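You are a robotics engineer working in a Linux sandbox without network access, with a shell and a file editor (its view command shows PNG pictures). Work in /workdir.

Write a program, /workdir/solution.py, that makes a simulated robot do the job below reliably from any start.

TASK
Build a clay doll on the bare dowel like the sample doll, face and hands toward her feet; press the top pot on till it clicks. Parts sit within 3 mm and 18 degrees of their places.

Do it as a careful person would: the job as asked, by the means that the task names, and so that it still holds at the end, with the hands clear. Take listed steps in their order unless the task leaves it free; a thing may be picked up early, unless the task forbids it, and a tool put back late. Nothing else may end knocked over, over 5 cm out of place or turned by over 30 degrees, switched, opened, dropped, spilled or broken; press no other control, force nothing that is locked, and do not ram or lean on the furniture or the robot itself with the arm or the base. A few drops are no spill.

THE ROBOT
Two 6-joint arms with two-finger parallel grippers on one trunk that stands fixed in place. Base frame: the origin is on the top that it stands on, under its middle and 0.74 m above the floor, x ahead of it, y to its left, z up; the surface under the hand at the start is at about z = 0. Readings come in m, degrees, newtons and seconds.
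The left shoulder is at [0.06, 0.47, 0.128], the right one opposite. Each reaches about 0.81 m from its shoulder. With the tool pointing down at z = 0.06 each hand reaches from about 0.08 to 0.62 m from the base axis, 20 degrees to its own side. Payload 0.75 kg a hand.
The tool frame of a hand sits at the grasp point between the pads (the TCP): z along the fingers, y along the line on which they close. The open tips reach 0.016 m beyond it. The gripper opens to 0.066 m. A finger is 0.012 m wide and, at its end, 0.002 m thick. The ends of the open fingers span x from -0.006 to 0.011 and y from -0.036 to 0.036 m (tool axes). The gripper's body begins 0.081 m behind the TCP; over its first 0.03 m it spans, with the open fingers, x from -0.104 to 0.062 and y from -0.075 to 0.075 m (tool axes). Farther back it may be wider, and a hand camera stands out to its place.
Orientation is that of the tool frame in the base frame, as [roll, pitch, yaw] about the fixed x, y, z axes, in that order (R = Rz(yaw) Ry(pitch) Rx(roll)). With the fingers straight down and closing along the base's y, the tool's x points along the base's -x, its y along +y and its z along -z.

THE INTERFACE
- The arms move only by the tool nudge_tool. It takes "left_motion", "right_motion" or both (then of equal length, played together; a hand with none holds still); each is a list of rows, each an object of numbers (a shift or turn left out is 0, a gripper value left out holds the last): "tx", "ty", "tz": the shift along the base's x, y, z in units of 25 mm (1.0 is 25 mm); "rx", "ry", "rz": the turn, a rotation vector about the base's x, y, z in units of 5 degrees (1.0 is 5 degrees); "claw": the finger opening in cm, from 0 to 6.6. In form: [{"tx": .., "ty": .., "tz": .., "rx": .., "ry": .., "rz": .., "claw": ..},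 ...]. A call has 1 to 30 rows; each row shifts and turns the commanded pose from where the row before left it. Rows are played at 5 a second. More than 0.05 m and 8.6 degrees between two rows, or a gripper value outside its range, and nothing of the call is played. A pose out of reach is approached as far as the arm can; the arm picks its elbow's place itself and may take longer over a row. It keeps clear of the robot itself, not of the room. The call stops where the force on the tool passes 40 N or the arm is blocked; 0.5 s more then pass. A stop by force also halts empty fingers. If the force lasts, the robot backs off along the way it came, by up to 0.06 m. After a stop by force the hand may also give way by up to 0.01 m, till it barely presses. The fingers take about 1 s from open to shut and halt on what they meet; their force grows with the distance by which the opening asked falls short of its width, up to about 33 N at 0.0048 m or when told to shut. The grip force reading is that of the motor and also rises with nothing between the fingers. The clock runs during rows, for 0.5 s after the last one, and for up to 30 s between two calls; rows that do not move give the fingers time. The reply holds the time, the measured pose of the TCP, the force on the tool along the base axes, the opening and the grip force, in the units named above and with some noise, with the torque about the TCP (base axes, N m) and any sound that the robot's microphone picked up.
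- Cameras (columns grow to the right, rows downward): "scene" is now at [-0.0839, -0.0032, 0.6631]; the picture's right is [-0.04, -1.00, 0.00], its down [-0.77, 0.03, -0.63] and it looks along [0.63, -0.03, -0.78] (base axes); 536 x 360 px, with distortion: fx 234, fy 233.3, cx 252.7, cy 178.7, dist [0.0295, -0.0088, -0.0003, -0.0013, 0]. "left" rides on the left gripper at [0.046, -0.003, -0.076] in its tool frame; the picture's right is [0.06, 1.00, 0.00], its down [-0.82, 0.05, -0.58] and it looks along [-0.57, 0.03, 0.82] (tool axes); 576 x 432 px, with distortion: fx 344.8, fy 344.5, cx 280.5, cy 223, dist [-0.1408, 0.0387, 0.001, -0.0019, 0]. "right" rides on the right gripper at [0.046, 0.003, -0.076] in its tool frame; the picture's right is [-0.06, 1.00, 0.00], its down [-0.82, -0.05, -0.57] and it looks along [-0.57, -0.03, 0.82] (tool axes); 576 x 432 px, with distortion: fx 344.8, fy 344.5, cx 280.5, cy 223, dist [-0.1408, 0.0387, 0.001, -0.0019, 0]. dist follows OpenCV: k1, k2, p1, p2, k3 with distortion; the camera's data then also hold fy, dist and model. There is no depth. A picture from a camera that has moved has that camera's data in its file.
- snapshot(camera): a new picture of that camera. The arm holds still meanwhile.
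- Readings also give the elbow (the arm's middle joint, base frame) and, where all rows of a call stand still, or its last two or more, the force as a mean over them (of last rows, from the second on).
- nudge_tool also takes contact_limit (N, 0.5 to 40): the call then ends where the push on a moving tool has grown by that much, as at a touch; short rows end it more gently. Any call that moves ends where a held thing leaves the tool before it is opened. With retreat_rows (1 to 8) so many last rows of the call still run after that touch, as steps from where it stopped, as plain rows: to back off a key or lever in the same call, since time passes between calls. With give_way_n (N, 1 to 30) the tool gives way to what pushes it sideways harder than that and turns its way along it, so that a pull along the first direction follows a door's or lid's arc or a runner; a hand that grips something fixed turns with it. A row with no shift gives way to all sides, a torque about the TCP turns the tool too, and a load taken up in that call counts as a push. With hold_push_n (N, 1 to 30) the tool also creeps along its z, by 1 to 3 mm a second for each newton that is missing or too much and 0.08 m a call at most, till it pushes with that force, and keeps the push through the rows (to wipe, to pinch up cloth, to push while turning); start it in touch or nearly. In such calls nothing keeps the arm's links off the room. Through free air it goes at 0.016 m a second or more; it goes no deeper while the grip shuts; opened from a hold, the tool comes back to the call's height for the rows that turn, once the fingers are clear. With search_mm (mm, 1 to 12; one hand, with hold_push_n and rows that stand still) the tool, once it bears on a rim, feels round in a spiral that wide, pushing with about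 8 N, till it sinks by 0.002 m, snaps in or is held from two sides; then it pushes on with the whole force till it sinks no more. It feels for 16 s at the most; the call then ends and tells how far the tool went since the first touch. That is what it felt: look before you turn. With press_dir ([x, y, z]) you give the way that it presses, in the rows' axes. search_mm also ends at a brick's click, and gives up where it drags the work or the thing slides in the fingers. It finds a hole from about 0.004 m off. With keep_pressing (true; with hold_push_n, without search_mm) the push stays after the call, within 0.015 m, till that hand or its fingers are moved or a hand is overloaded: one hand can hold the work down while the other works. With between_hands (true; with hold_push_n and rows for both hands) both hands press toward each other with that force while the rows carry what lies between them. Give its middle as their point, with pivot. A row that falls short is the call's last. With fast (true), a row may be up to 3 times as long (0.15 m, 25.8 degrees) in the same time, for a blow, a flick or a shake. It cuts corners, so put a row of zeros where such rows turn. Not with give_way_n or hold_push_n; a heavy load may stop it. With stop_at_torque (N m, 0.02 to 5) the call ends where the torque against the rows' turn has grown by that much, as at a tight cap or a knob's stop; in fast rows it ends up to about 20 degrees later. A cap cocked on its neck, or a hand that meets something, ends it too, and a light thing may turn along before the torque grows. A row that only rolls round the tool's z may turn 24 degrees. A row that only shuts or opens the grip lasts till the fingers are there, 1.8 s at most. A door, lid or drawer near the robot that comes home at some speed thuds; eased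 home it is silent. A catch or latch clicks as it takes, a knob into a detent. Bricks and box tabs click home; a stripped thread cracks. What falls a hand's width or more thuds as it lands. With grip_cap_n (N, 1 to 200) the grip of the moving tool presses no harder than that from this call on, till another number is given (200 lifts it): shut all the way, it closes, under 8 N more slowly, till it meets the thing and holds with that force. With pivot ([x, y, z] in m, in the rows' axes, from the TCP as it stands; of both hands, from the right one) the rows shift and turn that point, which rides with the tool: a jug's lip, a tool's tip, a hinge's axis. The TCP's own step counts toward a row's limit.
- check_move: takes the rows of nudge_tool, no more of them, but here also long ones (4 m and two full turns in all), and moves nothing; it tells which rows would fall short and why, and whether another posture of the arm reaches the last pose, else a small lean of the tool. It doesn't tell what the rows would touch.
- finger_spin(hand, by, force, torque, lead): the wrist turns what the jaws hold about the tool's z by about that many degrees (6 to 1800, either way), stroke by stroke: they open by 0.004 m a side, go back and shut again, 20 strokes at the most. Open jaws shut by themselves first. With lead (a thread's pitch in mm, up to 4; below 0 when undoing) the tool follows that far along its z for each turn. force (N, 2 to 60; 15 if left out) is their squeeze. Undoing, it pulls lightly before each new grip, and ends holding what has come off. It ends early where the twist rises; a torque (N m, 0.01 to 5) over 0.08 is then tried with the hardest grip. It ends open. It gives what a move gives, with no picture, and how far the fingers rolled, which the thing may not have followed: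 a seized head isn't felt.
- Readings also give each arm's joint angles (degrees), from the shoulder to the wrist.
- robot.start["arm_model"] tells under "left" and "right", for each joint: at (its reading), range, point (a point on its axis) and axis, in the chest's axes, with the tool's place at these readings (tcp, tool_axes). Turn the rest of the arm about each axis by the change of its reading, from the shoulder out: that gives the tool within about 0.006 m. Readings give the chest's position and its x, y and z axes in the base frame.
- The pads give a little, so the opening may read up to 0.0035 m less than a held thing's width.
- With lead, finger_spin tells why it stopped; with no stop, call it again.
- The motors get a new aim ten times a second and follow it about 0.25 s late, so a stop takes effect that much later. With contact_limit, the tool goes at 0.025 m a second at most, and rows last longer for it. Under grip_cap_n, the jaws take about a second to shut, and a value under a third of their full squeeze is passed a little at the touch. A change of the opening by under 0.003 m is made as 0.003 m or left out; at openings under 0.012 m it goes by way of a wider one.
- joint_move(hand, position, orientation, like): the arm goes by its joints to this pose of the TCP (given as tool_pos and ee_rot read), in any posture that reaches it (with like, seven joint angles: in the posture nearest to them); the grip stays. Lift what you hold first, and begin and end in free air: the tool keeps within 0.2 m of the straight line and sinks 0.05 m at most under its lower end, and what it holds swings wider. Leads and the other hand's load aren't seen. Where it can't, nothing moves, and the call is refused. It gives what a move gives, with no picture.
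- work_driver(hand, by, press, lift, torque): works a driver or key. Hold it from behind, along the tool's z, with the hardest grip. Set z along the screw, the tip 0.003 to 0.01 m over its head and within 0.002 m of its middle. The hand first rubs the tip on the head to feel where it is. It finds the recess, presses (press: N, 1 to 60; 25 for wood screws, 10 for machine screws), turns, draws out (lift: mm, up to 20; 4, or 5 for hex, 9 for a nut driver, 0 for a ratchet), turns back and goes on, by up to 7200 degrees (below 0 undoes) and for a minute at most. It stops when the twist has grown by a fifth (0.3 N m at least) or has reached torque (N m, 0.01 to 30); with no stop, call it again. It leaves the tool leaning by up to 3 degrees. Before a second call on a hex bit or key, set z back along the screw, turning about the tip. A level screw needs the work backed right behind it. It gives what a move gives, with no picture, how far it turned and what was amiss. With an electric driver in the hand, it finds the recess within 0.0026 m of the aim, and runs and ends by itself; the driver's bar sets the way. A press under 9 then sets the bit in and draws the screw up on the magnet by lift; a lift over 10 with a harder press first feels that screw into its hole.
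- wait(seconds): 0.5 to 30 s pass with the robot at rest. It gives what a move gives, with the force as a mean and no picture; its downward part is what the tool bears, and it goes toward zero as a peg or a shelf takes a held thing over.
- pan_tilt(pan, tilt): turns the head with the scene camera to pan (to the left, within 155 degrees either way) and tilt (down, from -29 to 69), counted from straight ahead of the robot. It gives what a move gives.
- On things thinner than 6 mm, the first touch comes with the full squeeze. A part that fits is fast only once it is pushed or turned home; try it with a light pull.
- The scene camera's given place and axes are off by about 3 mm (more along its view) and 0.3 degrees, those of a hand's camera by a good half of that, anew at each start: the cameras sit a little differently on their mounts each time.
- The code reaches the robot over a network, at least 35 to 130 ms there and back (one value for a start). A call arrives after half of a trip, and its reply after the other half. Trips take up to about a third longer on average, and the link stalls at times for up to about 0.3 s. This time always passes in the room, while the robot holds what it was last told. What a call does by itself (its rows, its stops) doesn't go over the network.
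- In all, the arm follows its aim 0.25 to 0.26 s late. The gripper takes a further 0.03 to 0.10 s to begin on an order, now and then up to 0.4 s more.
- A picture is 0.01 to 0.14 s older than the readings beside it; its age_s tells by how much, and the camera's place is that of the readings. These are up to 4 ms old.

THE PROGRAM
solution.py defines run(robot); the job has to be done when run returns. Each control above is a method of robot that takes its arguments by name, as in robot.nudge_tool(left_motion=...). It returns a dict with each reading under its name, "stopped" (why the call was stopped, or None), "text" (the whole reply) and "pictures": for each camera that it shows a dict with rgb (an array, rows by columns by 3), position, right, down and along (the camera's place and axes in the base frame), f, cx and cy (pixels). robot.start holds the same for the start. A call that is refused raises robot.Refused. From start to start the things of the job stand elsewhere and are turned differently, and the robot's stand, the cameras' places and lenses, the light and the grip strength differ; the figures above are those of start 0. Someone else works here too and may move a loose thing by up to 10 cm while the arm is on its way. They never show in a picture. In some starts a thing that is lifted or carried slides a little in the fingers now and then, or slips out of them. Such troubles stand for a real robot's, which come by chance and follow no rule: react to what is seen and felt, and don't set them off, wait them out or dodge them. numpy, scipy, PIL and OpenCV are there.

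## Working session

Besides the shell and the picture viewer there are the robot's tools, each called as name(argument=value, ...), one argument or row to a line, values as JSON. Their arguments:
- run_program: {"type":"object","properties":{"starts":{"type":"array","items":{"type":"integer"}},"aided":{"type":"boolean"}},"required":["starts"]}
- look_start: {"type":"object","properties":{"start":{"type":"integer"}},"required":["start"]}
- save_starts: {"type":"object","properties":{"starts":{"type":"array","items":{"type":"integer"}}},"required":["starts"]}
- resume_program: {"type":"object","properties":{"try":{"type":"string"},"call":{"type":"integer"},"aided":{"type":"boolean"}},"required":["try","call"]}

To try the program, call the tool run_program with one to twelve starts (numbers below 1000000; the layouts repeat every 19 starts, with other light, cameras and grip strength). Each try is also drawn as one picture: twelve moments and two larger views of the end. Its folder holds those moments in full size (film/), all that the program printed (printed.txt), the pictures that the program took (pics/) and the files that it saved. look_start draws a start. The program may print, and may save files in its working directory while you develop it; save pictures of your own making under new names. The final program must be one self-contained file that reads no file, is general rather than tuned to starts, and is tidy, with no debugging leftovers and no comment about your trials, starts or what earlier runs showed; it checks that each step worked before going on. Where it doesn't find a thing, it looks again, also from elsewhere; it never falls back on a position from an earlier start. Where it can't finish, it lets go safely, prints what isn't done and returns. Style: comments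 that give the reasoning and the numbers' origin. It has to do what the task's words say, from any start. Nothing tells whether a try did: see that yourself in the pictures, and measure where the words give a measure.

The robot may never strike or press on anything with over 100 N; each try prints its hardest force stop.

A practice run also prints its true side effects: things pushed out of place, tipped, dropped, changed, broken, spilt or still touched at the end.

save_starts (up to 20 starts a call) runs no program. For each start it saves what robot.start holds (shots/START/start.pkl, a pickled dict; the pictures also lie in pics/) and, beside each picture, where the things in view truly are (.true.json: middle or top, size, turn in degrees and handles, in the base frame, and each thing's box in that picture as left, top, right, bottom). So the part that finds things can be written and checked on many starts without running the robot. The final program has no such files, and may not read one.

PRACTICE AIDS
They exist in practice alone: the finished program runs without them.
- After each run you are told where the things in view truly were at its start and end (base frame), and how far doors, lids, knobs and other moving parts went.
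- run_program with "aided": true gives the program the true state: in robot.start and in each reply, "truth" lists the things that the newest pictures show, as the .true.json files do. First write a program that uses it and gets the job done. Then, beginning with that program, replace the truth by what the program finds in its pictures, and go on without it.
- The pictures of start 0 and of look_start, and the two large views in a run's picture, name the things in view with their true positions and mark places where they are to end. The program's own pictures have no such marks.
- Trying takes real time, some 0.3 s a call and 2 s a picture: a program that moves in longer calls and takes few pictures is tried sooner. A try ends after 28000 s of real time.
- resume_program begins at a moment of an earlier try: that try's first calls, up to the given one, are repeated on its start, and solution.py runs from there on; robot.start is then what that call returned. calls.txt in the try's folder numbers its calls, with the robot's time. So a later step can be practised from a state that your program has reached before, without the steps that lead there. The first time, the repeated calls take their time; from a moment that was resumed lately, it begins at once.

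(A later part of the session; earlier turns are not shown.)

```bash
cd /workdir && cat src/f_find.py src/g_plan.py
```

```text
# ------------------------------------------------------------------------------ finding parts
# Leeway of a part in the tool frame: just as it was taken, and after it has slid.
TAKEN = np.array([0.7 * MM, 1 * MM, 0.7 * MM, 3 * DEG, 0.1 * DEG, 3 * DEG])
SLID = np.array([3 * MM, 1 * MM, 3 * MM, 4 * DEG, 8 * DEG, 4 * DEG])


def attitudes(name):
    """The ways in which a part may lie, each with a factor that favours the likelier ones."""
    own = spins(18 if name in FACING else 1)
    ways = [(T, 1.0) for T in own]
    ways += [(H @ turn(1, 17 * DEG) @ inv(H) @ T, 0.97) for H in spins(6) for T in own[::2]]   # on the board's edge
    ways += [(H @ turn(1, np.pi / 2) @ T, 0.95) for H in spins(15) for T in own[::3]]
    if HEIGHTS[name] > 10 * MM:             # the flat rings are the same either way up
        ways += [(turn(1, np.pi) @ T, 0.93) for T in own[::2]]
    return ways


class Swatch:
    """How well the pixels of a view fit the colours of one kind of thing."""

    def __init__(self, view, thing):
        self.view = view
        self.colours = sorted({piece.colour for piece in thing.pieces})
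        own = apply(inv(view.pose), thing.centre[None])[0]
        self.pixel = own[2] / view.f
        others = [t for t in view.things if t.name not in ("board", "fingers", thing.name)]
        ahead = [norm(thing.centre[:2] - view.pose[:2, 3]) - norm(t.pose[:2, 3] - view.pose[:2, 3]) for t in others]
        nearer = [t for t, by in zip(others, ahead) if by > 10 * MM]
        self.around = [t for t in others if t.name == "stand" and norm(t.pose[:2, 3] - thing.pose[:2, 3]) < 10 * MM]
        glare = ramp(view.hsv[..., 1], 0.45, 0.25) * ramp(view.hsv[..., 2], 1.5, 2)       # tells nothing either way
        shows = (view.inside & (view.paint(nearer)[0] < 0)) * (1 - glare)
        self.maps = np.dstack([(likeness(view.hsv, colour) - 0.35) * shows for colour in self.colours])

    def agreement(self, thing, offsets):
        """Area on which the thing's colours are borne out, less that on which they are not, for each offset."""
        index, drawn = self.view.paint([thing] + self.around)
        layer = np.array([self.colours.index(p.colour) if t is thing else -1 for t, p, _, _ in drawn] + [-1])
        stride = max(1, round(1.2 * MM / self.pixel))
        layers = layer[index[::stride, ::stride]]
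        v, u = np.nonzero(layers >= 0)
        moves = self.view.project(thing.centre + offsets) - self.view.project(thing.centre[None])
        uv = np.clip(np.round(np.c_[u, v] * stride + moves[:, None]), 0, self.view.size - 1).astype(int)
        return self.maps[uv[..., 1], uv[..., 0], layers[v, u]].sum(1) * (stride * self.pixel) ** 2


def refit(views, thing, reaches):
    """Put a thing in the views in place of its namesake and fit it; returns the share of its outline found."""
    for view in views:
        view.things = [t for t in view.things if t.name != thing.name] + [thing]
        view.slack = np.zeros(6)
    return adjust(views, [thing], reaches)[thing]


def best_fit(views, trials, offsets, reaches):
    """Of many trial poses (thing, factor), the one that fits the views best once it is refined.

    Returns it with the share of its outline that was found.
    """
    swatches = [Swatch(view, trials[0][0]) for view in views]
    merits = []
    for thing, factor in trials:
        scores = sum(swatch.agreement(thing, offsets) for swatch in swatches)
        thing.pose = thing.home = shift(*offsets[scores.argmax()]) @ thing.pose
        merits.append(scores.max() * factor)
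    results = {}
    for k in np.argsort(merits)[::-1][:5]:
        thing, factor = trials[k]
        share = refit(views, thing, reaches)
        results[thing] = sum(swatch.agreement(thing, np.zeros((1, 3)))[0] for swatch in swatches) * factor * (1 + share)
    best = max(results, key=results.get)
    return best, refit(views, best, reaches[-3:]) if results[best] > 0 else 0


def lattice(reach, step, axes):
    """Offsets on a square grid in the plane of two axes."""
    steps = np.arange(-reach, reach + step / 2, step)
    offsets = np.zeros((len(steps) ** 2, 3))
    offsets[:, axes] = np.stack(np.meshgrid(steps, steps), -1).reshape(-1, 2)
    return offsets


class Finder(Bench):
    """Finds out exactly how the parts lie, on the bench and in the hand."""

    def refresh(self):
        """Follow up, in a scene picture, things that are plainly no longer where they were."""
        view = self.look()
        for thing in self.things[1:]:
            if thing.name in ORDER[self.stacked:self.stacked + self.threaded]:
                continue
            foot, score = self.spot(thing.name, [view], thing.centre, 0.13)
            if score > 0.3 and self.spot(thing.name, [view], thing.centre, 0.015)[1] < score / 2:
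                note("moved", thing.name, thing.pose[:3, 3] / MM, foot / MM, score)
                thing.pose = thing.home = shift(*foot) @ turn(2, bearing(thing.pose[:, 0]))
                self.stand_known &= thing is not self.stand

    def search(self, name):
        """Look for a part all over the bench: with the scene camera, then from above with each hand's."""
        self.parts.pop(name, None)
        for arm in self.arms:
            self.rest(arm)
        foot, score = self.spot(name, [self.look()])
        for arm, x, y in ((self.right, 0.35, -0.25), (self.right, 0.1, -0.25), (self.right, 0.4, 0),
                          (self.left, 0.35, 0.25), (self.left, 0.1, 0.25)):
            if score > 0.25:
                break
            views = self.inspect(arm, np.array([x, y, 0]), (0.32, 0.4), 1)
            foot, score = self.spot(name, views) if views else (foot, 0)
        if score <= 0.25:
            raise Trouble(f"the {name} was not found")
        self.parts[name] = Thing(name, shift(*foot))

    def inspect(self, arm, target, distances, count, pitches=(55, 70, 85, 100)):
        """Up to `count` pictures of a place, from the nearest postures that differ by 30 degrees in their sight."""
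        self.engage(arm)
        if arm.opening < OPEN - 2 * MM:     # the fingers hide least when they are wide open
            arm.grip(OPEN)
        poses, q = self.lookouts(arm, target, distances, pitches, 0.025)
        sights = poses[:, :3, :3] @ SIGHT
        views, open_to_try = [], np.ones(len(q), bool)
        while len(views) < count and open_to_try.any():
            effort = norm((q - arm.goal) * [1, 1, 1, 0.6, 0.6, 0.4], axis=1)
            k = np.flatnonzero(open_to_try)[effort[open_to_try].argmin()]
            open_to_try &= sights @ sights[k] < np.cos(30 * DEG)
            self.travel(arm, poses[k])
            views.append(self.look(arm))
        return views

    def engage(self, arm):
        """Get the other arm out of the way and this one ready."""
        self.rest(self.left if arm is self.right else self.right)
        if not arm.calibrated:
            self.calibrate(arm)

    def locate(self, name):
        """Measure the pose of a loose part from two close pictures."""
        for _ in range(4):
            if name not in self.parts:
                self.search(name)
            aim = self.parts[name].centre
            views = self.inspect(self.right, aim, (0.17, 0.23), 2)
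            if len(views) < 2:
                views = self.inspect(self.left, aim, (0.17, 0.23), 2) or views
            foot, score = self.spot(name, views, aim, 0.13)
            if score < 0.2:
                del self.parts[name]
            elif norm(foot[:2] - aim[:2]) > 0.035:
                self.parts[name] = Thing(name, shift(*foot))
            elif self.pose_part(name, views, foot):
                return self.parts[name]
            else:
                del self.parts[name]
        raise Trouble(f"the {name} could not be made out")

    def pose_part(self, name, views, foot):
        trials = []
        for T, factor in attitudes(name):
            points = apply(T, RIMS[name])
            middle = np.r_[T[:2, 2] * HEIGHTS[name] / 2, points[:, 2].min()]
            trials.append((Thing(name, shift(*foot - middle) @ T, LOOSE), factor))
        part, share = best_fit(views, trials, lattice(9 * MM, 1.5 * MM, [0, 1]), (10, 7, 5, 3, 2))
        if tilt_of(part.pose) < 30 * DEG:   # it stands flat, unless it plainly leans on the board's edge
            level = self.level(part.centre, RADII[name] + 4 * MM)
            height = self.ground(part.centre) if level else BOARD[2] * (part.pose[2, 3] > BOARD[2] / 2)
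            flat = Thing(name, upright(part.pose, height), leeway(5, 0.5, 0.05, 10))
            flat_share = refit(views, flat, (7, 5, 3, 2))
            if level or flat_share > share - 0.06 or tilt_of(part.pose) < 3 * DEG:
                part, share = flat, flat_share
        self.parts[name] = part
        note("posed", name, part, share, views)
        return share > 0.4

    def fit_stand(self, views, reaches, others=()):
        """Fit the stand's place; its feet are out of sight from close by, so its turn is kept."""
        self.stand.home = upright(self.stand.pose, self.ground(self.stand.centre))
        self.stand.give = leeway(3, 1, 0.05, 0.01)
        return adjust(views, [self.stand, *others], reaches)

    def check_stand(self):
        """Measure the stand's place, and the way that its feet point; returns the pictures."""
        stand = self.stand
        for side in (0, -120 * DEG, 120 * DEG):         # the feet may be hidden behind the skirt
            toes = stand.pose @ turn(2, side) @ [48 * MM, 0, 0.03, 1]
            views = self.inspect(self.right, toes[:3], (0.22, 0.28), 2, (50, 60))
            foot, score = self.spot("stand", views, stand.centre, 0.13)
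            if score > 0.3 and norm(foot[:2] - stand.centre[:2]) > 12 * MM:
                stand.pose = shift(*foot) @ turn(2, bearing(stand.pose[:, 0]))
            if not views or self.fit_stand(views, (20, 12, 8, 4, 2))[stand] < 0.3:
                continue
            whole, stand.pieces = stand.pieces, [piece for piece in stand.pieces if piece not in FEET]
            trials = [(Thing("feet", stand.pose @ T, leeway(0.3, 0.5, 0.05, 10), FEET), 0.85 + 0.15 * T[0, 0])
                      for T in spins(45)]
            feet, share = best_fit(views, trials, np.zeros((1, 3)), (7, 5, 3, 2))
            note("feet", "stand", feet, share, views)
            stand.pieces = whole
            for view in views:
                view.things.remove(next(t for t in view.things if t.name == "feet"))
            if share > 0.4:
                stand.pose = shift(*stand.pose[:3, 3]) @ turn(2, bearing(feet.pose[:, 0]))
                self.stand_known = True
                return views
        raise Trouble("the stand and its feet could not be made out")

    def find_on_dowel(self, name, views):
        """Measure how a part sits on the dowel; None if it is not there."""
        seat = raised(self.stand.pose, SEATS[name])
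        trials = [(Thing(name, seat @ T, leeway(2, 4, 4, 15)), 1) for T in spins(24 if name in FACING else 1)]
        heights = [0] if name in ORDER[:self.stacked] else np.arange(0, DOWEL_TOP - SEATS[name], 2 * MM)
        self.dress_stand(without=name)
        part, _ = best_fit(views, trials, np.outer(heights, [0, 0, 1]), (10, 7, 5, 3, 2))
        self.fit_stand(views, (10, 7, 5, 3, 2))
        part.home, part.give = shift(*self.stand.pose[:2, 3] - part.home[:2, 3], 0) @ part.home, leeway(0.5, 4, 4, 15)
        share = refit(views, part, (5, 3, 2))
        note("placed", name, part, share, views)
        self.dress_stand()
        for view in views:
            view.things = [t for t in view.things if t.name not in ORDER[:self.stacked]]
        return part if share > 0.35 else None

    def measure_held(self, arm, view):
        """Update the pose of the held part in the tool frame; returns by how much its mouth has moved.

        The part's distance and its turn about the line of the pads hardly show in its outline, and
        its pose on the bench tells them better.  So that is kept unless the part has plainly slid.
        """
        held, close, before = arm.held, view.in_hand(), arm.held.pose
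        reaches = 16, 10, 6, 4, 2, 2
        share = refit([close], held, reaches[3:])
        slid = [Thing(held.name, before, give) for give in (SLID * [1, 1, 1, 1, 0.01, 1], SLID, SLID)]
        fits = [(thing, refit([close], thing, some)) for thing, some in zip(slid, (reaches, reaches[2:], reaches))]
        if max(share, *(fit[1] for fit in fits)) < 0.5:
            about = shift(*(before[:3, 3] + before[:3, 2] * GRIPS[held.name][0] * MM))
            trials = [(Thing(held.name, about @ turn(1, angle) @ inv(about) @ before, SLID), 1)
                      for angle in np.arange(-48, 49, 8) * DEG]
            fits.append(best_fit([close], trials, lattice(15 * MM, 1.5 * MM, [0, 2]), reaches))
        other, other_share = max(fits, key=lambda fit: fit[1])
        note("fits", held.name, share, np.array([fit[1] for fit in fits]) * 100, step_to(held.pose, other.pose) / np.repeat([MM, DEG], 3))
        if other_share > share + 0.08:
            held.pose, held.home, share = other.pose, other.pose, other_share
        note("held", held.name, held, share, [close], arm)
        if share < 0.3:
            held.pose = before
            raise Trouble(f"the {held.name} is not in the hand as it should be")
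        return norm(step_to(before, held.pose)[:3])


# ----------------------------------------------------------------------------- planning grips
# The fingers close across a part's axis, so that they centre it.  For each part, in mm and degrees:
# the height of the grip (where the part is widest), how far beyond the TCP the pads meet it (low
# grips need the very tips), its width, and the best pitch of the hand.  The pitch is a trade: the
# housing on top of the hand has to pass the dowel, the camera underneath has to clear the table.
GRIPS = {"skirt": (10, 9, 57, 36), "frill": (6, 11, 49, 37), "bodice": (20, 5, 47, 48), "necklace": (5, 11, 24, 55),
         "head": (18.4, 6, 39.5, 50), "pad": (5, 11, 30, 55), "large pot": (13.4, 7, 42.5, 50),
         "small pot": (10, 9, 29.5, 60)}
PITCHES = np.array([32, 35, 38, 41, 45, 50, 55, 60, 66, 73, 81, 90]) * DEG
AZIMUTHS = np.arange(-180, 180, 10) * DEG
# The bodice is held by its shoulders or between hands and back; the fingers have to pass the head's bun.
SIDES = {"bodice": AZIMUTHS[::9], "head": AZIMUTHS[np.abs(np.sin(AZIMUTHS)) < 0.66]}
BACK_OFF = shift(0, 0, -45 * MM)            # the hand comes and goes along its fingers
LIFT, HOVER = 25 * MM, 28 * MM
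DROP = 3 * MM                               # a part that hangs high in the fingers may settle by this much
ENOUGH, AMPLE = 5 * MM, 22 * MM             # clearances


def opening_for(name):
    return min(OPEN, (GRIPS[name][2] + 20) * MM)


def grasps(name):
    """Tool poses in the part's frame, by pitch and azimuth."""
    height, depth = np.array(GRIPS[name][:2]) * MM
    azimuths = SIDES.get(name, AZIMUTHS)
    pinch = np.array([3.3 * MM, 0, depth])
    x, _, z = FINGER[0] * MM - pinch        # the fingers' lowest corner stays 1.5 mm above the part's underside
    poses = np.array([shift(0, 0, max(height, 1.5 * MM + z * np.sin(pitch) + x * np.cos(pitch)))
                      @ pointing(azimuths, np.full(len(azimuths), pitch)) @ shift(*-pinch) for pitch in PITCHES])
    if name == "bodice":                    # half way between its hands and its back
        poses[:, 1::2] = shift(5.5 * MM, 0, 5 * MM) @ poses[:, 1::2]
    return poses


class Planner(Finder):
    """Chooses grips that work both where a part is taken and where it has to go."""

    def room(self, arm, poses, name, ignore=None):
        """The least clearance over the first axis of `poses`; 10 degrees to a joint's limit count as 2 cm."""
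        result = np.full(poses.shape[1:-2], AMPLE)
        for q in arm.joints_at(poses):
            free = result > 0
            spare = ENOUGH + 0.1 * np.nan_to_num(np.minimum(q - JOINTS_LOW, JOINTS_HIGH - q)[free].min(-1))
            gap = self.clearance(arm, q[free], opening_for(name), ignore=ignore, close=True)
            result[free] = np.min([result[free], spare, gap], 0)
        return result

    def room_on_bench(self, arm, tools, part):
        way = np.array([tools, tools @ BACK_OFF, raised(tools, LIFT), tools @ shift(0, 0, -20 * MM)])
        return self.room(arm, way, part.name, part)

    def room_on_dowel(self, arm, grips, name):
        heights = np.linspace(SEATS[name], DOWEL_TOP + HOVER, 6)
        way = [raised(self.stand.pose, height) @ grips for height in heights]
        return self.room(arm, np.array(way + [way[0] @ BACK_OFF]), name)

    def final_grasps(self, name):
        """For each arm, the grasps of a part that leave room on the way down the dowel, with that room."""
        grips, finals = grasps(name), {}
        for arm in self.arms:
            room = self.room_on_dowel(arm, grips, name)
            if name not in FACING:          # a round part may go on with any side to the front
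                room = np.broadcast_to(room.max(1, keepdims=True), room.shape)
            liking = np.broadcast_to(-0.3 * MM * np.abs(PITCHES / DEG - GRIPS[name][3])[:, None], room.shape)
            finals[arm] = grips[room > ENOUGH], room[room > ENOUGH], liking[room > ENOUGH]
        return finals

    def best_final(self, arm, part, finals):
        """The best of the final grasps for a part as it lies, and its room (below ENOUGH: there is none)."""
        grips, room, liking = finals[arm]
        if not len(grips):
            return None, -1
        here = self.room_on_bench(arm, part.pose @ grips, part)
        both = np.minimum(here, room)
        best = np.where(both > ENOUGH, both + 0.2 * (here + room) + liking, -1).argmax()
        return grips[best], both[best]

    def fingertips(self, part):
        """An arm, and its pose in the part's frame with the tips of the fingers on top of the part.

        A steep hand in line with the arm puts the least twist on the soft wrist.
        """
        headings, pitches = (a.ravel() for a in np.meshgrid(AZIMUTHS, PITCHES[:-2]))
        poses = shift(0, 0, HEIGHTS[part.name]) @ pointing(headings, pitches) @ shift(*-FINGER[0] * MM)
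        places = [raised(self.stand.pose, height) for height in (SEATS[part.name], part.pose[2, 3] + HOVER)]
        for arm in self.arms:
            way = np.array([place @ poses @ back for place in places for back in (np.eye(4), BACK_OFF)])
            room = self.room(arm, way, part.name, part)
            twist = np.nan_to_num(np.abs(arm.joints_at(way[0])[:, 3]))
            if room.max() > ENOUGH:
                return arm, poses[np.where(room > ENOUGH, room + 0.02 * (pitches - twist), -1).argmax()]
        raise Trouble(f"no way to press on the {part.name}")

    def turning_grip(self, part, angle):
        """An arm, its grasp of a seated part, and the steps in which it can turn that by `angle` or some of it."""
        grips = grasps(part.name).reshape(-1, 4, 4)
        for share in (1, 0.6, 0.3):
            turns = turn(2, np.linspace(0, share * angle, int(abs(share * angle) / (4 * DEG)) + 2))
            way = np.array([part.pose @ T @ grips @ back for T in turns[[0, -1]] for back in (np.eye(4), BACK_OFF)])
            for arm in self.arms:
                room = self.room(arm, way, part.name, part)
                if room.max() > MM:         # the parts above are slimmer than their cylinders
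                    return arm, grips[room.argmax()], turns
        raise Trouble(f"no way to turn the {part.name}")

    def heading_on_dowel(self, arm):
        """The turn of the held part about the dowel that leaves the hand most room, or None."""
        name, grip = arm.held.name, inv(arm.held.pose)
        yaws = np.array([0, -3, 3, -6, 6]) * DEG if name in FACING else AZIMUTHS
        room = self.room_on_dowel(arm, turn(2, yaws) @ raised(grip, DROP), name)
        if name in FACING:
            merit = np.minimum(room, 2 * ENOUGH) - 0.02 * np.abs(yaws)
        else:                               # among the roomy headings, the one with the wrist least twisted
            q = arm.joints_at(raised(self.stand.pose, DOWEL_TOP) @ turn(2, yaws) @ grip)
            merit = room - 0.004 * np.nan_to_num(np.abs(q[:, 3]) + np.abs(q[:, 4] - 55 * DEG))
        best = np.where(room > 0.6 * ENOUGH, merit, -1).argmax()
        return yaws[best] if room[best] > 0.6 * ENOUGH else None

    def passes_down(self, arm, yaw):
        """Whether there is still room for the way down the dowel, with the part as it now sits in the hand."""
        return self.room_on_dowel(arm, turn(2, np.array([yaw])) @ raised(inv(arm.held.pose), DROP), arm.held.name)[0] > 0

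    def staging(self, arm, part, grip, finals):
        """The best free, flat place on which `arm` can stand the part, and the room for a final grasp from there.

        If none offers such a grasp, it is the one nearest to the middle of the right arm's field.
        """
        radius = norm(RIMS[part.name][:, :2], axis=1).max()
        places = GRID[::9][(GRID[::9, 0] > 0.1) & (GRID[::9, 0] + radius < self.board.pose[0, 3] + TABLE_END)]
        space = np.min([norm(places - [x, y], axis=1) - r - radius for x, y, r, _, _ in self.obstacles(part)], 0)
        merit = np.minimum(space, 0.06) - 0.15 * norm(places - [0.3, -0.15], axis=1)
        merit[~self.level(places, radius + 5 * MM) | (space < 0.015) | (np.abs(places[:, 1]) > 0.4)] = -1
        yaws, best, tried = turn(2, AZIMUTHS[::2]), (None, -1), 0
        while merit.max() > -1 and tried < 20 and best[1] < 3 * ENOUGH:
            place = places[merit.argmax()]
            merit[norm(places - place, axis=1) < 0.04] = -1
            poses = shift(*place, self.ground(place)) @ yaws
            room = self.room_on_bench(arm, poses @ raised(grip, DROP), part)
            tried += room.max() > ENOUGH
            for k in np.argsort(-room)[:len(yaws) if part.name in FACING else 1]:
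                if room[k] > max(best[1], ENOUGH):
                    then = max(self.best_final(each, Thing(part.name, poses[k]), finals)[1] for each in self.arms)
                    best = max(best, (poses[k], np.clip(then, 0, room[k])), key=lambda pair: pair[1])
        return best

    def choose(self, part):
        """An arm and a grasp for a part: one that can go on to the dowel, or else one that can move it."""
        finals = self.final_grasps(part.name)
        for arm in self.arms:
            grip, room = self.best_final(arm, part, finals)
            if room > ENOUGH:
                return arm, grip
        grips = grasps(part.name)
        steepness = np.broadcast_to(-0.01 * np.abs(PITCHES - 65 * DEG)[:, None], grips.shape[:2]).ravel()
        grips, best = grips.reshape(-1, 4, 4), (0, None, None)
        for arm in self.arms:
            room = self.room_on_bench(arm, part.pose @ grips, part)
            merit = np.where(room > 0, np.minimum(room, room * 5 - 4 * ENOUGH) + steepness, -1)
            while merit.max() > -1 and best[0] < 2 * ENOUGH:
                k = merit.argmax()
                merit[grips[:, :3, 2] @ grips[k, :3, 2] > np.cos(20 * DEG)] = -1
                place, then = self.staging(arm, part, grips[k], finals)
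                if place is not None:
                    worth = min(room[k], ENOUGH) + min(then, ENOUGH)
                    best = max(best, (worth, arm, grips[k]), key=lambda entry: entry[0])
        if best[1] is None:
            raise Trouble(f"no way to grip the {part.name}")
        return best[1:]
```

```bash
cd /workdir && cat src/h_build.py src/i_job.py src/z_run.py dev/tail.py dev/build.sh dev/resume.sh dev/sum.sh dev/n.sh dev/st.py dev/sub.py
```

```text
# ---------------------------------------------------------------------------------- handling
# Where to try the bore's mouth after a miss, in mm along and across the hand's heading.  The dowel's
# cone guides it in from 2.5 mm off, and the camera is least sure of the distance.
RETRIES = [(0, 0), (2.5, 0), (-2.5, 0), (0, 2.5), (0, -2.5), (4.5, 0), (-4.5, 0)]
SNUG, TOP = ORDER[-2:]                      # the large pot is a friction fit, the small one snaps on
# How far a part must be on to stay there: past the 3 mm cone and the bore's chamfer, or wedged on the cone.
ENGAGED, WEDGED = 6.5 * MM, 3.2 * MM
# Pushes in newtons: more than the joints' friction; less than topples the large pot between the pads;
# less than the grip holds; and, since some three quarters of a push reach the part, short of the stop at 40 N.
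TIGHT, FIRM, GRIPPED, HARDEST = 7, 15, 33, 47


class Handler(Planner):
    """Takes a part, threads it on the dowel and presses it home."""

    def mouth(self, arm):
        """Where the lower end of the held part's bore is, from the foot of the stand."""
        return (arm.tool @ arm.held.pose - self.stand.pose)[:3, 3]

    def on_dowel(self, arm):
        """Whether the held part would stay on the dowel without the hand."""
        mouth = self.mouth(arm)
        return norm(mouth[:2]) < 7 * MM and DOWEL_TOP - mouth[2] > (WEDGED if arm.held.name == SNUG else ENGAGED)

    def sight_part(self, arm, part):
        """A look from where the hand now is takes out what is left of the arm's errors."""
        view = self.look(arm)
        view.give = np.full(6, 1e-6)
        part.home, part.give = part.pose, leeway(2, 0.7, 0.05, 3) if tilt_of(part.pose) < DEG else leeway(2, 2, 2, 3)
        share = refit([view], part, (14, 8, 5, 3, 2))
        note("near", part.name, part, share, [view])
        if share < 0.35:
            part.pose = part.home
            raise Trouble(f"the {part.name} is no longer where it was")

    def grasp(self, arm, part, grip):
        name, flat = part.name, tilt_of(part.pose) < DEG
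        self.engage(arm)
        arm.grip(opening_for(name))
        # Things may be moved meanwhile, so the hand looks again before it comes down among them.
        above = raised(part.pose @ grip @ BACK_OFF, LIFT)
        if self.clearance(arm, arm.joints_at(above[None]))[0] > ENOUGH:
            self.travel(arm, above)
            self.sight_part(arm, copy(part))
        self.travel(arm, part.pose @ grip @ BACK_OFF)
        self.sight_part(arm, part)
        target = part.pose @ grip
        for short in (18 * MM, 5 * MM, 0):
            arm.creep(target @ shift(0, 0, -short), 0.004)
        arm.trim(np.zeros(3), target[:3, 3], [target[:3, 1], [0, 0, 1], np.cross(target[:3, 1], [0, 0, 0.5])])
        note("at", name, step_to(target, arm.tool))
        arm.grip(0)
        note("gripped", name, arm.opening)
        if not arm.feels(name):
            raise Trouble(f"the fingers missed the {name}")
        arm.held = Thing(name, inv(arm.tool) @ part.pose, TAKEN if flat else SLID / 3)
        arm.held.pose[1, 3] = inv(grip)[1, 3]           # the fingers have centred it
        del self.parts[name]

    def pick(self, part):
        arm, grip = self.choose(part)
        note("chose", part.name, arm.side, np.arcsin(-grip[2, 2]) / DEG, bearing((part.pose @ grip)[:, 2]) / DEG)
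        self.grasp(arm, part, grip)
        arm.creep(raised(part.pose @ grip, LIFT), 0.005)
        self.measure_held(arm, self.look(arm))

    def let_go(self, arm):
        """Open the fingers and draw them back."""
        name = arm.held.name
        self.parts[name], arm.held = Thing(name, arm.tool @ arm.held.pose), None
        arm.relax()
        arm.grip(opening_for(name))
        arm.slide(arm.tool_at(arm.goal) @ BACK_OFF, 0.006)

    def set_down(self, arm):
        held = arm.held
        place, _ = self.staging(arm, held, inv(held.pose), self.final_grasps(held.name))
        if place is None:
            raise Trouble(f"no place to put the {held.name} down")
        note("staging", held.name, place[:3, 3] / MM)
        self.travel(arm, raised(place, LIFT) @ inv(held.pose))
        with suppress(Trouble):             # a part that is hard to make out is put down all the same
            self.measure_held(arm, self.look(arm))
        for height in (10 * MM, 3 * MM, -1.5 * MM):
            arm.creep(raised(place, height) @ inv(held.pose))
        self.let_go(arm)

    def sight_dowel(self, arm, views):
        """Take a picture, and measure in it and the earlier `views` both the held part and the dowel."""
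        view, before = self.look(arm), self.stand.pose
        self.measure_held(arm, view)
        if not view.lookup(view.inside, view.project(before[:3, 3] + [0, 0, DOWEL_TOP - 6 * MM]), False):
            return                          # under a tall part the tip comes into the picture only later
        view.things = view.things + [Thing(arm.held.name, view.pose @ inv(arm.mount) @ arm.held.pose)]
        view.give = leeway(0.1, 0.1, 0.03, 0.03)
        views.append(view)
        # A fit may catch only one side of so thin a rod, so it is begun from several places.
        for aside in (0, 2, -2, 4, -4, 6, -6, 9, -9, 12, -12):
            self.stand.pose = shift(*aside * MM * view.pose[:2, 0], 0) @ before
            share = self.fit_stand(views, (8, 5, 3, 2, 2))[self.stand]
            note("dowel", "stand", self.stand, share, [view])
            if share > 0.45:
                return
        self.stand.pose, self.stand_known = before, False
        raise Trouble("the dowel is not where it was")

    def over_dowel(self, arm, yaw, height):
        """The tool's pose with the held part on the dowel's axis."""
        return raised(self.stand.pose, height) @ turn(2, yaw) @ inv(arm.held.pose)

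    def enter(self, arm, yaw):
        """Bring the held part's bore over the tip of the dowel; False if it will not go on."""
        name, views = arm.held.name, []
        self.travel(arm, self.over_dowel(arm, yaw, DOWEL_TOP + HOVER))
        self.sight_dowel(arm, views)
        # The thin dowel shows its distance only when it is seen from both sides.
        for aside in (-25 * MM, 25 * MM):
            pose = self.over_dowel(arm, yaw, DOWEL_TOP + 17 * MM) @ shift(0, aside, 0)
            if self.clearance(arm, arm.joints_at(pose[None]))[0] > 2 * ENOUGH:
                arm.creep(pose, 0.008)
                self.sight_dowel(arm, views)
        for along, across in RETRIES:
            for above in (18 * MM, 12 * MM):
                arm.creep(self.over_dowel(arm, yaw, DOWEL_TOP + above), 0.006)
            self.sight_dowel(arm, views)
            if not self.passes_down(arm, yaw):
                return False
            line = self.over_dowel(arm, yaw, DOWEL_TOP)
            offset = turn(2, bearing(line[:, 1])) @ [across * MM, -along * MM, 0, 0]
            line, place = shift(*offset[:3]) @ line, self.stand.pose[:3, 3] + offset[:3]
            for above, within in ((10 * MM, 0.5 * MM), (4 * MM, 0.8 * MM)):
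                arm.slide(raised(line, above), 0.002)
                off = arm.trim(arm.held.pose[:3, 3], place, np.eye(3)[:2], within)
                note("centred", name, off, self.mouth(arm)[2] - DOWEL_TOP, tilt_of(arm.tool @ arm.held.pose) / DEG)
            if self.sink(arm, line):
                self.stand.pose = shift(*offset[:3]) @ self.stand.pose
                return True
            arm.slide(raised(line, 12 * MM), 0.004, 0)
        return False

    def sink(self, arm, line):
        """Lower the held part from `line`, its pose level with the tip; True if it goes on.

        It is pushed lightly while it may be resting on the tip, and firmly once the cone is inside.
        """
        inside = np.array([0.5, 2] if arm.held.name == SNUG else [1, 4]) * MM
        arm.slide(raised(line, -4 * MM), 0.0015)
        for _ in range(12):
            depth = DOWEL_TOP - self.mouth(arm)[2]
            most = np.interp(depth, inside, [3, FIRM])
            if arm.push >= most:
                break
            arm.bear_down(raised(line, -np.clip(depth, 2 * MM, ENGAGED) - 4 * MM), most, 0.0015)
            self.measure_held(arm, self.look(arm))
            mouth = self.mouth(arm)
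            note("entered", arm.held.name, self.mouth(arm) - [0, 0, DOWEL_TOP], arm.push * MM, tilt_of(arm.tool @ arm.held.pose) / DEG * MM)
            if tilt_of(arm.tool @ arm.held.pose) > 10 * DEG or norm(mouth[:2]) > 7 * MM or mouth[2] < DOWEL_TOP - ENGAGED:
                break
        return self.on_dowel(arm)

    def lower(self, arm, yaw):
        """Guide the held part down the dowel till it is seated or sits tight; long steps while it runs freely."""
        name, seat = arm.held.name, SEATS[arm.held.name]
        goal = self.mouth(arm)[2]
        for _ in range(40):
            height = self.mouth(arm)[2]
            if height < seat + 2.5 * MM or arm.push >= FIRM:
                break
            free = arm.push < TIGHT and height - goal < 5 * MM
            step = np.clip(height - seat - 6 * MM, 8 * MM, 25 * MM) if free else 5 * MM
            goal = max(seat - 2 * MM, min(goal, height - step))
            arm.bear_down(self.over_dowel(arm, yaw, goal), FIRM, 0.004)
            note("down", name, goal, self.mouth(arm) - [0, 0, goal], arm.push)
            if not free and self.measure_held(arm, self.look(arm)) > 2 * MM and not self.passes_down(arm, yaw):
                break

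    def snap_on(self, arm):
        """Press the top pot on till it clicks; it does so only when upright, and the grip keeps it so."""
        while not arm.clicked and arm.push < GRIPPED and self.mouth(arm)[2] > SEATS[TOP] - 3 * MM:
            arm.play([arm.goal] * 3, push=min(arm.push + 3, GRIPPED))
            note("snap", TOP, self.mouth(arm) / MM, arm.push, arm.reply[arm.side + "_contact_force"], float(arm.clicked))

    def press(self, part, most):
        """Push a part down with the fingertips on its top, one on either side of the dowel."""
        name, seat, tips = part.name, SEATS[part.name], FINGER[0] * MM
        arm, pose = self.fingertips(part)
        self.engage(arm)
        self.travel(arm, raised(self.stand.pose, part.pose[2, 3] - self.stand.pose[2, 3] + 15 * MM) @ pose @ BACK_OFF)
        self.sight_part(arm, part)
        arm.grip((17.5 if name == TOP else 13) * MM)    # on the small pot's rim, which runs from 7.5 to 10.5 mm out
        top = (part.pose @ [0, 0, HEIGHTS[name], 1])[:3]
        start = top - self.stand.pose[:3, 3] - [0, 0, HEIGHTS[name]]
        line = shift(*start) @ self.stand.pose @ pose
        for above in (15 * MM, 9 * MM, 4 * MM):
            arm.creep(raised(line, above), 0.004)
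        off = arm.trim(tips, top, np.eye(3)[:2])

        def level():
            return (arm.tool @ np.r_[tips, 1] - self.stand.pose[:, 3])[2] - HEIGHTS[name]

        # A part that leans is brought upright on its way down.
        first, lean = start[2], np.r_[top[:2] - part.pose[:2, 3], 0]
        note("pressing", name, arm.side, np.arcsin(-pose[2, 2]) / DEG, off / MM, lean / MM, first / MM)
        for _ in range(40):
            before, force = level(), arm.push
            goal = max(before - 5 * MM, seat - 6 * MM)
            arm.bear_down(raised(shift(*-lean * ramp(first - before, 0, 8 * MM)) @ line, goal - first), most, 0.002)
            note("pressed", name, level() / MM, arm.push, arm.reply[arm.side + "_contact_force"], ((arm.tool @ np.r_[tips, 1])[:2] - self.stand.pose[:2, 3]) / MM, float(arm.clicked))
            stalled = level() > before - 0.3 * MM
            home = arm.clicked if name == TOP else stalled and level() < seat + 2.5 * MM and force > TIGHT
            if home or (stalled and force >= most) or level() < seat - 9 * MM:
                break
        arm.relax()
        arm.slide(raised(arm.tool, 10 * MM), 0.003)
        arm.grip(opening_for(name))
        arm.slide(arm.tool_at(arm.goal) @ BACK_OFF, 0.008)

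    def turn_on_dowel(self, part, angle):
        """Grip a seated part again and turn it about the dowel, as far towards `angle` as there is room."""
        self.dress_stand(without=part.name)
        self.parts[part.name] = part
        arm, grip, turns = self.turning_grip(part, angle)
        note("turning", part.name, arm.side, bearing(turns[-1][:, 0]) / DEG, np.arcsin(-grip[2, 2]) / DEG)
        self.grasp(arm, part, grip)
        arm.play(arm.joints_at(arm.tool_at(arm.goal) @ arm.held.pose @ turns @ inv(arm.held.pose)))
        self.let_go(arm)


# --------------------------------------------------------------------------------------- job
# Checked against tighter limits than the task's 3 mm and 18 degrees, to leave room for measuring errors.
TOO_HIGH, TOO_TURNED = 2.5 * MM, 9 * DEG
PATIENCE = 10                               # troubles with one part before giving up


class Builder(Handler):
    """Decides from the state of the work what to do next, and gets out of trouble."""

    presses = turns = fumbles = 0           # corrections for the part in work; troubles with the present grip of it

    def advance(self, name):
        """Take the next step with a part; True once it is seen to sit in its place."""
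        holder = next((arm for arm in self.arms if arm.held), None)
        if not self.overview:
            self.survey()
        self.dress_stand()
        if holder:
            self.thread(holder)
        elif not self.stand_known:
            self.check_stand()
        elif self.threaded:
            return self.settle(name)
        else:
            self.refresh()
            self.fumbles = 0
            self.pick(self.locate(name))
        return False

    def thread(self, arm):
        """Put the held part on the dowel, or else down for a better grip."""
        yaw = self.heading_on_dowel(arm) if self.stand_known and self.fumbles < 2 else None
        for each in self.arms:
            each.clicked = False
        if yaw is None or not self.enter(arm, yaw):
            self.fumbles = 2
            return self.set_down(arm)
        self.threaded = True
        self.lower(arm, yaw)
        if arm.held.name == TOP:
            self.snap_on(arm)
        self.let_go(arm)

    def misplacement(self, part):
        return step_to(raised(self.stand.pose, SEATS[part.name]), part.pose)

    def settle(self, name):
        """Look how the parts sit on the dowel, and put right what is amiss; True if nothing is."""
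        facing = [each for each in ORDER[:self.stacked + 1] if each in FACING]
        views = self.check_stand() if facing else []
        middle = self.stand.pose[:3, 3] + [0, 0, np.clip(self.parts[name].centre[2], SEATS[name], DOWEL_TOP)]
        views += self.inspect(self.right, middle, (0.17, 0.23), 1 if views else 2, (45, 55, 70))
        part = self.find_on_dowel(name, views) if views else None
        if part is None:
            self.threaded = False
            del self.parts[name]
            raise Trouble(f"the {name} is not on the dowel")
        self.parts[name] = part
        note("rel", name, self.misplacement(part) / np.repeat([MM, DEG], 3))
        # The parts turn freely, so any jolt of the stand may have spun one that sat well before.
        for each in facing:
            seen = part if each == name else self.find_on_dowel(each, views)
            if seen is None:
                raise Trouble(f"the {each} could not be made out")
            height, yaw = self.misplacement(seen)[[2, 5]]
            note("yaw", each, yaw / DEG)
            if abs(yaw) > TOO_TURNED + min(self.turns, 5) * DEG and height < 2 * TOO_HIGH:
                self.turns += 1
                self.turn_on_dowel(seen, -yaw)
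                return False
        unpressed = not (self.right.clicked or self.left.clicked) if name == TOP else name == SNUG and not self.presses
        if not unpressed and self.misplacement(part)[2] < TOO_HIGH + min(self.presses, 1) * MM:
            return True
        if self.presses == 6:
            raise GiveUp(f"the {name} did not " + ("click" if unpressed else "go all the way down"))
        self.presses += 1
        self.press(part, min(GRIPPED + 5 * self.presses, HARDEST) if name == TOP else HARDEST)
        return False

    def recover(self, name):
        """After a step that failed: find out what the hands hold, withdraw them and look round."""
        for arm in self.arms:
            arm.play([arm.goal] * 3, push=0)            # time for the fingers to close on nothing
            if arm.held and (self.threaded or not arm.feels(name) or self.on_dowel(arm)):
                # What leaves the hand near the dowel may have landed on it.
                self.threaded = norm(self.mouth(arm)[:2]) < 20 * MM
                self.let_go(arm)
                if not self.threaded:
                    x, y = self.parts[name].centre[:2]
                    self.parts[name] = Thing(name, shift(x, y, self.ground(np.array([x, y]))))
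            elif not arm.held and arm.opening < opening_for(name) - 3 * MM:
                arm.grip(opening_for(name))
            with suppress(Trouble):
                if arm.tool[2, 3] < 0.28:
                    arm.slide(raised(arm.tool, 0.06))
        for arm in self.arms:
            self.rest(arm)
        if self.overview:
            self.refresh()

    def add(self, name):
        """Work on a part till it sits in its place."""
        troubles, shaken, self.presses, self.turns = 0, False, 0, 0
        for _ in range(6 * PATIENCE):
            try:
                if shaken:
                    self.recover(name)
                shaken = False
                if self.advance(name):
                    self.stacked, self.threaded = self.stacked + 1, False
                    return
            except Trouble as trouble:
                note("TROUBLE", name, str(trouble))
                troubles, shaken, self.fumbles = troubles + 1, True, self.fumbles + 1
                if troubles == PATIENCE:
                    raise GiveUp(trouble) from None
                print(f"Trying again, since {trouble}.")
        raise GiveUp(f"the {name} would not go into its place")

    def withdraw(self):
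        """Put down whatever is still held, and take both hands away from the work."""
        for arm in self.arms:
            for _ in range(3):
                with suppress(Trouble):
                    if arm.held:
                        self.recover(arm.held.name)
                    if arm.held:
                        self.set_down(arm)
                    self.rest(arm)
                    break


class GiveUp(Exception):
    """The job cannot be finished."""


def run(robot):
    builder = Builder(robot)
    try:
        for name in ORDER:
            builder.add(name)
        print("The doll is built, and the top pot has clicked.")
    except GiveUp as reason:
        print(f"Stopped, since {reason}. Not in place: {', '.join(ORDER[builder.stacked:])}.")
    finally:
        builder.withdraw()


# ---- development wrapper (not part of the final program)
import pickle as _pickle, traceback as _tb, time as _time
np.set_printoptions(precision=2, suppress=True, linewidth=200)
class _Rec:
    def __init__(s, r):
        s._r = r; s.start = r.start; s.Refused = r.Refused; s.log = [('start', {}, s._strip(r.start))]; s.truth = {}
        s._tr(r.start)
    def _tr(s, d):
        for t in d.get('truth') or []: s.truth[t['name']] = t
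    def _strip(s, d):
        d = dict(d); d['pictures'] = {k: {a: b for a, b in p.items() if a != 'rgb'} for k, p in (d.get('pictures') or {}).items()}; return d
    def __getattr__(s, n):
        def f(**k):
            if n == 'snapshot' and BUILDER: STATES[len(s.log)] = freeze(BUILDER)
            try: d = getattr(s._r, n)(**k)
            except s.Refused as e:
                s.log.append((n, k, {'refused': str(e)})); raise
            s.log.append((n, k, s._strip(d))); s._tr(d); return d
        return f
_TN = {'doll skirt':'skirt','doll frill':'frill','doll bodice':'bodice','doll necklace':'necklace','doll head':'head','pot pad':'pad','large water pot':'large pot','small water pot':'small pot','doll stand':'stand','sample doll':'sample'}
def _overlay(v, name, s=1.0):
    im = cv2.resize((255*np.clip(v.rgb[:,:,::-1]/2.2,0,1)**.8).astype('u1'),None,fx=s,fy=s,interpolation=cv2.INTER_CUBIC); index, drawn = v.paint(v.things)
    for k,(t,p,c,l) in enumerate(drawn):
        if t.name in ('board','arm'): continue
        for u in v.outline(index,drawn,k)[1]: cv2.circle(im,(int((u[0]+.5)*s*16-8),int((u[1]+.5)*s*16-8)),12,(0,255,0) if p.colour not in('green','teal') else (255,0,255),-1,cv2.LINE_AA,4)
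    return im[::-1,::-1].copy() if v.f > 300 else im
def _f(x):
    if isinstance(x, str): return x
    x = np.asarray(x, float)
    return '%.2f' % x if x.ndim == 0 else '[' + ' '.join('%.1f' % y for y in x) + ']'
def note(what, name, *a):
    k = len(REC.log) - 1; out = []
    if a and isinstance(a[0], Thing):
        t, share, views = a[:3]; arm = a[3] if len(a) > 3 else None
        P = arm.tool @ t.pose if arm else t.pose
        out = ['%.2f' % share, _f(P[:3, 3] / MM), 'tilt %.1f yaw %.0f' % (tilt_of(P) / DEG, bearing(P[:, 0]) / DEG), 'moved', _f(step_to(t.home, t.pose) / np.repeat([MM, DEG], 3))]
        T = [x for n, x in REC.truth.items() if _TN.get(n) == name]
        if T: out += ['TRUE', _f(np.array(T[0]['centre']) / MM), 'tilt %d yaw %d' % (T[0]['tilt'], (T[0]['yaw'] + 90) % 360 - 180)]
        DUMP.append((k, what, name, t.pose, t.home, [(v.k, v.side, v.tint, v.pose, [(x.name, x.pose) for x in v.things if x.name in SHAPES]) for v in views], arm and arm.tool))
        for i, v in enumerate(views):
            w = copy(v); w.things = [x for x in v.things if x.name != t.name] + [t]
            cv2.imwrite('n%03d_%s_%s%d.jpg' % (k, what, name.replace(' ', ''), i), _overlay(w, name))
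    elif what == 'at': out = [_f(a[0] / np.repeat([MM, DEG], 3))]
    elif what in ('gripped', 'entered'): out = [_f(x if isinstance(x, str) else np.asarray(x) / MM) for x in a]
    elif what in ('centred', 'down'): out = [_f(np.asarray(x) / MM) for x in a[:-1]] + [_f(a[-1])]
    else: out = [_f(x) for x in a]
    with open('notes.txt', 'a') as f: f.write(' '.join([str(k), what, name] + out) + '\n')
_run = run
DUMP = []
_view = Arm.view
def _view2(arm, picture):
    v = _view(arm, picture); v.k, v.side, v.tint = len(REC.log) - 1, arm.side, arm.tint; return v
Arm.view = _view2
def run(robot):
    global REC
    REC = r = _Rec(robot); t = _time.process_time()
    try: _run(r)
    except Exception: print(_tb.format_exc()[-400:])
    finally: _pickle.dump(r.log, open('log.pkl', 'wb')); _pickle.dump(DUMP, open('dump.pkl', 'wb')); _pickle.dump(STATES, open('states.pkl', 'wb'))
    print('calls', len(r.log), 'cpu %.0f' % (_time.process_time() - t))
STATES = {}; BUILDER = None
_init = Bench.__init__
def _init2(s, robot):
    global BUILDER
    _init(s, robot); BUILDER = s
Bench.__init__ = _init2
def _ft(x):
    if isinstance(x, Thing): return ('T', x.name, x.pose.copy(), x.home.copy(), x.give)
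    if isinstance(x, dict): return {k: _ft(v) for k, v in x.items()}
    return x.copy() if isinstance(x, np.ndarray) else x
def _tt(x):
    if isinstance(x, tuple) and x[:1] == ('T',): t = Thing(x[1], x[2], x[4]); t.home = x[3]; return t
    if isinstance(x, dict): return {k: _tt(v) for k, v in x.items()}
    return x
def freeze(b):
    o = {s: _ft({k: v for k, v in getattr(b, s).__dict__.items() if k not in ('robot', 'reply')}) for s in ('right', 'left')}
    o['b'] = _ft({k: v for k, v in b.__dict__.items() if k not in ('robot', 'right', 'left', 'arms', 'overview', 'random')}); o['slack'] = b.overview and b.overview.slack
    return o
def restore(robot, blob):
    global BUILDER
    import base64, types
    o = _pickle.loads(base64.b64decode(blob)); b = Builder.__new__(Builder); b.__dict__.update(_tt(o['b'])); b.robot = robot; b.random = np.random.default_rng(0)
    b.overview = types.SimpleNamespace(slack=o['slack']); b.arms = []
    for s in ('right', 'left'):
        a = Arm.__new__(Arm); a.__dict__.update(_tt(o[s])); a.robot = robot; a.reply = robot.start; setattr(b, s, a); b.arms.append(a)
    b.stand.pieces = doll(b.stacked) + dowel(b.stacked); BUILDER = b
    return b
#!/bin/bash
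# usage: build.sh [experiment file]   (default: the real job)
cd /workdir
cat src/[a-y]_*.py ${1:-src/z_run.py} dev/tail.py > solution.py
python3 -m py_compile solution.py && echo built
#!/bin/bash
# resume.sh RUN CALL exp.py : builds solution.py with BLOB = the state at that snapshot
cd /workdir
python3 - <<P
import pickle,base64
S=pickle.load(open('runs/$1/states.pkl','rb')); k=$2
assert k in S, [j for j in S if abs(j-k)<12]
open('/tmp/exp.py','w').write('\nBLOB=%r\n'%base64.b64encode(pickle.dumps(S[k]))+open('$3').read())
P
dev/build.sh /tmp/exp.py
#!/bin/bash
# sum.sh RUNPREFIX : one digest per start
cd /workdir; for d in runs/$1_*; do echo "== $d"; awk '
$2=="turning"||$2=="TROUBLE"||$2=="moved"||$2=="staging"{print "  "substr($0,1,170)}
$2=="chose"{c=c" "$(NF-2)}
$2=="rel"{sub(/^[0-9]+ rel /,""); gsub(/[\[\]]/,""); r=r" | "$1" z"$(NF-3)" y"$NF}
$2=="centred"{n[$3]+=0.5}
END{print "  arms:"c; print "  rel"r; s=""; for(k in n) if(n[k]>1) s=s" "k":"n[k]; print "  entries:"s}' $d/notes.txt; tail -${2:-2} $d/printed.txt | cut -c1-200; done
#!/bin/bash
# n.sh run pattern [cols] [scale]: montage of the note pictures
rm -f /tmp/a.png; cd /workdir; python3 dev/mont.py /tmp/a.png ${3:-4} ${4:-0.7} $(ls runs/$1/n*.jpg | grep -E "$2" | head -${5:-16})
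exec(open('/workdir/dev/lib.py').read())
exec(open('/workdir/src/z_run.py').read()); exec(open('/workdir/dev/tail.py').read())
def note(*a): print(*a)
import base64,types
def state(run,k):
    S=pickle.load(open(f'runs/{run}/states.pkl','rb'))
    return restore(types.SimpleNamespace(start=None),base64.b64encode(pickle.dumps(S[k if k>=0 else sorted(S)[k]])))
def sub(f,a,b,n=1):
    f='/workdir/src/'+f if '/' not in f else f
    s=open(f).read(); assert s.count(a)>=1,(f,a); assert n==0 or s.count(a)==n,(f,a,s.count(a)); open(f,'w').write(s.replace(a,b))
def between(f,a,b,new):
    f='/workdir/src/'+f; s=open(f).read(); i=s.index(a); j=s.index(b,i+1) if b else len(s); open(f,'w').write(s[:i]+new+s[j:])
```

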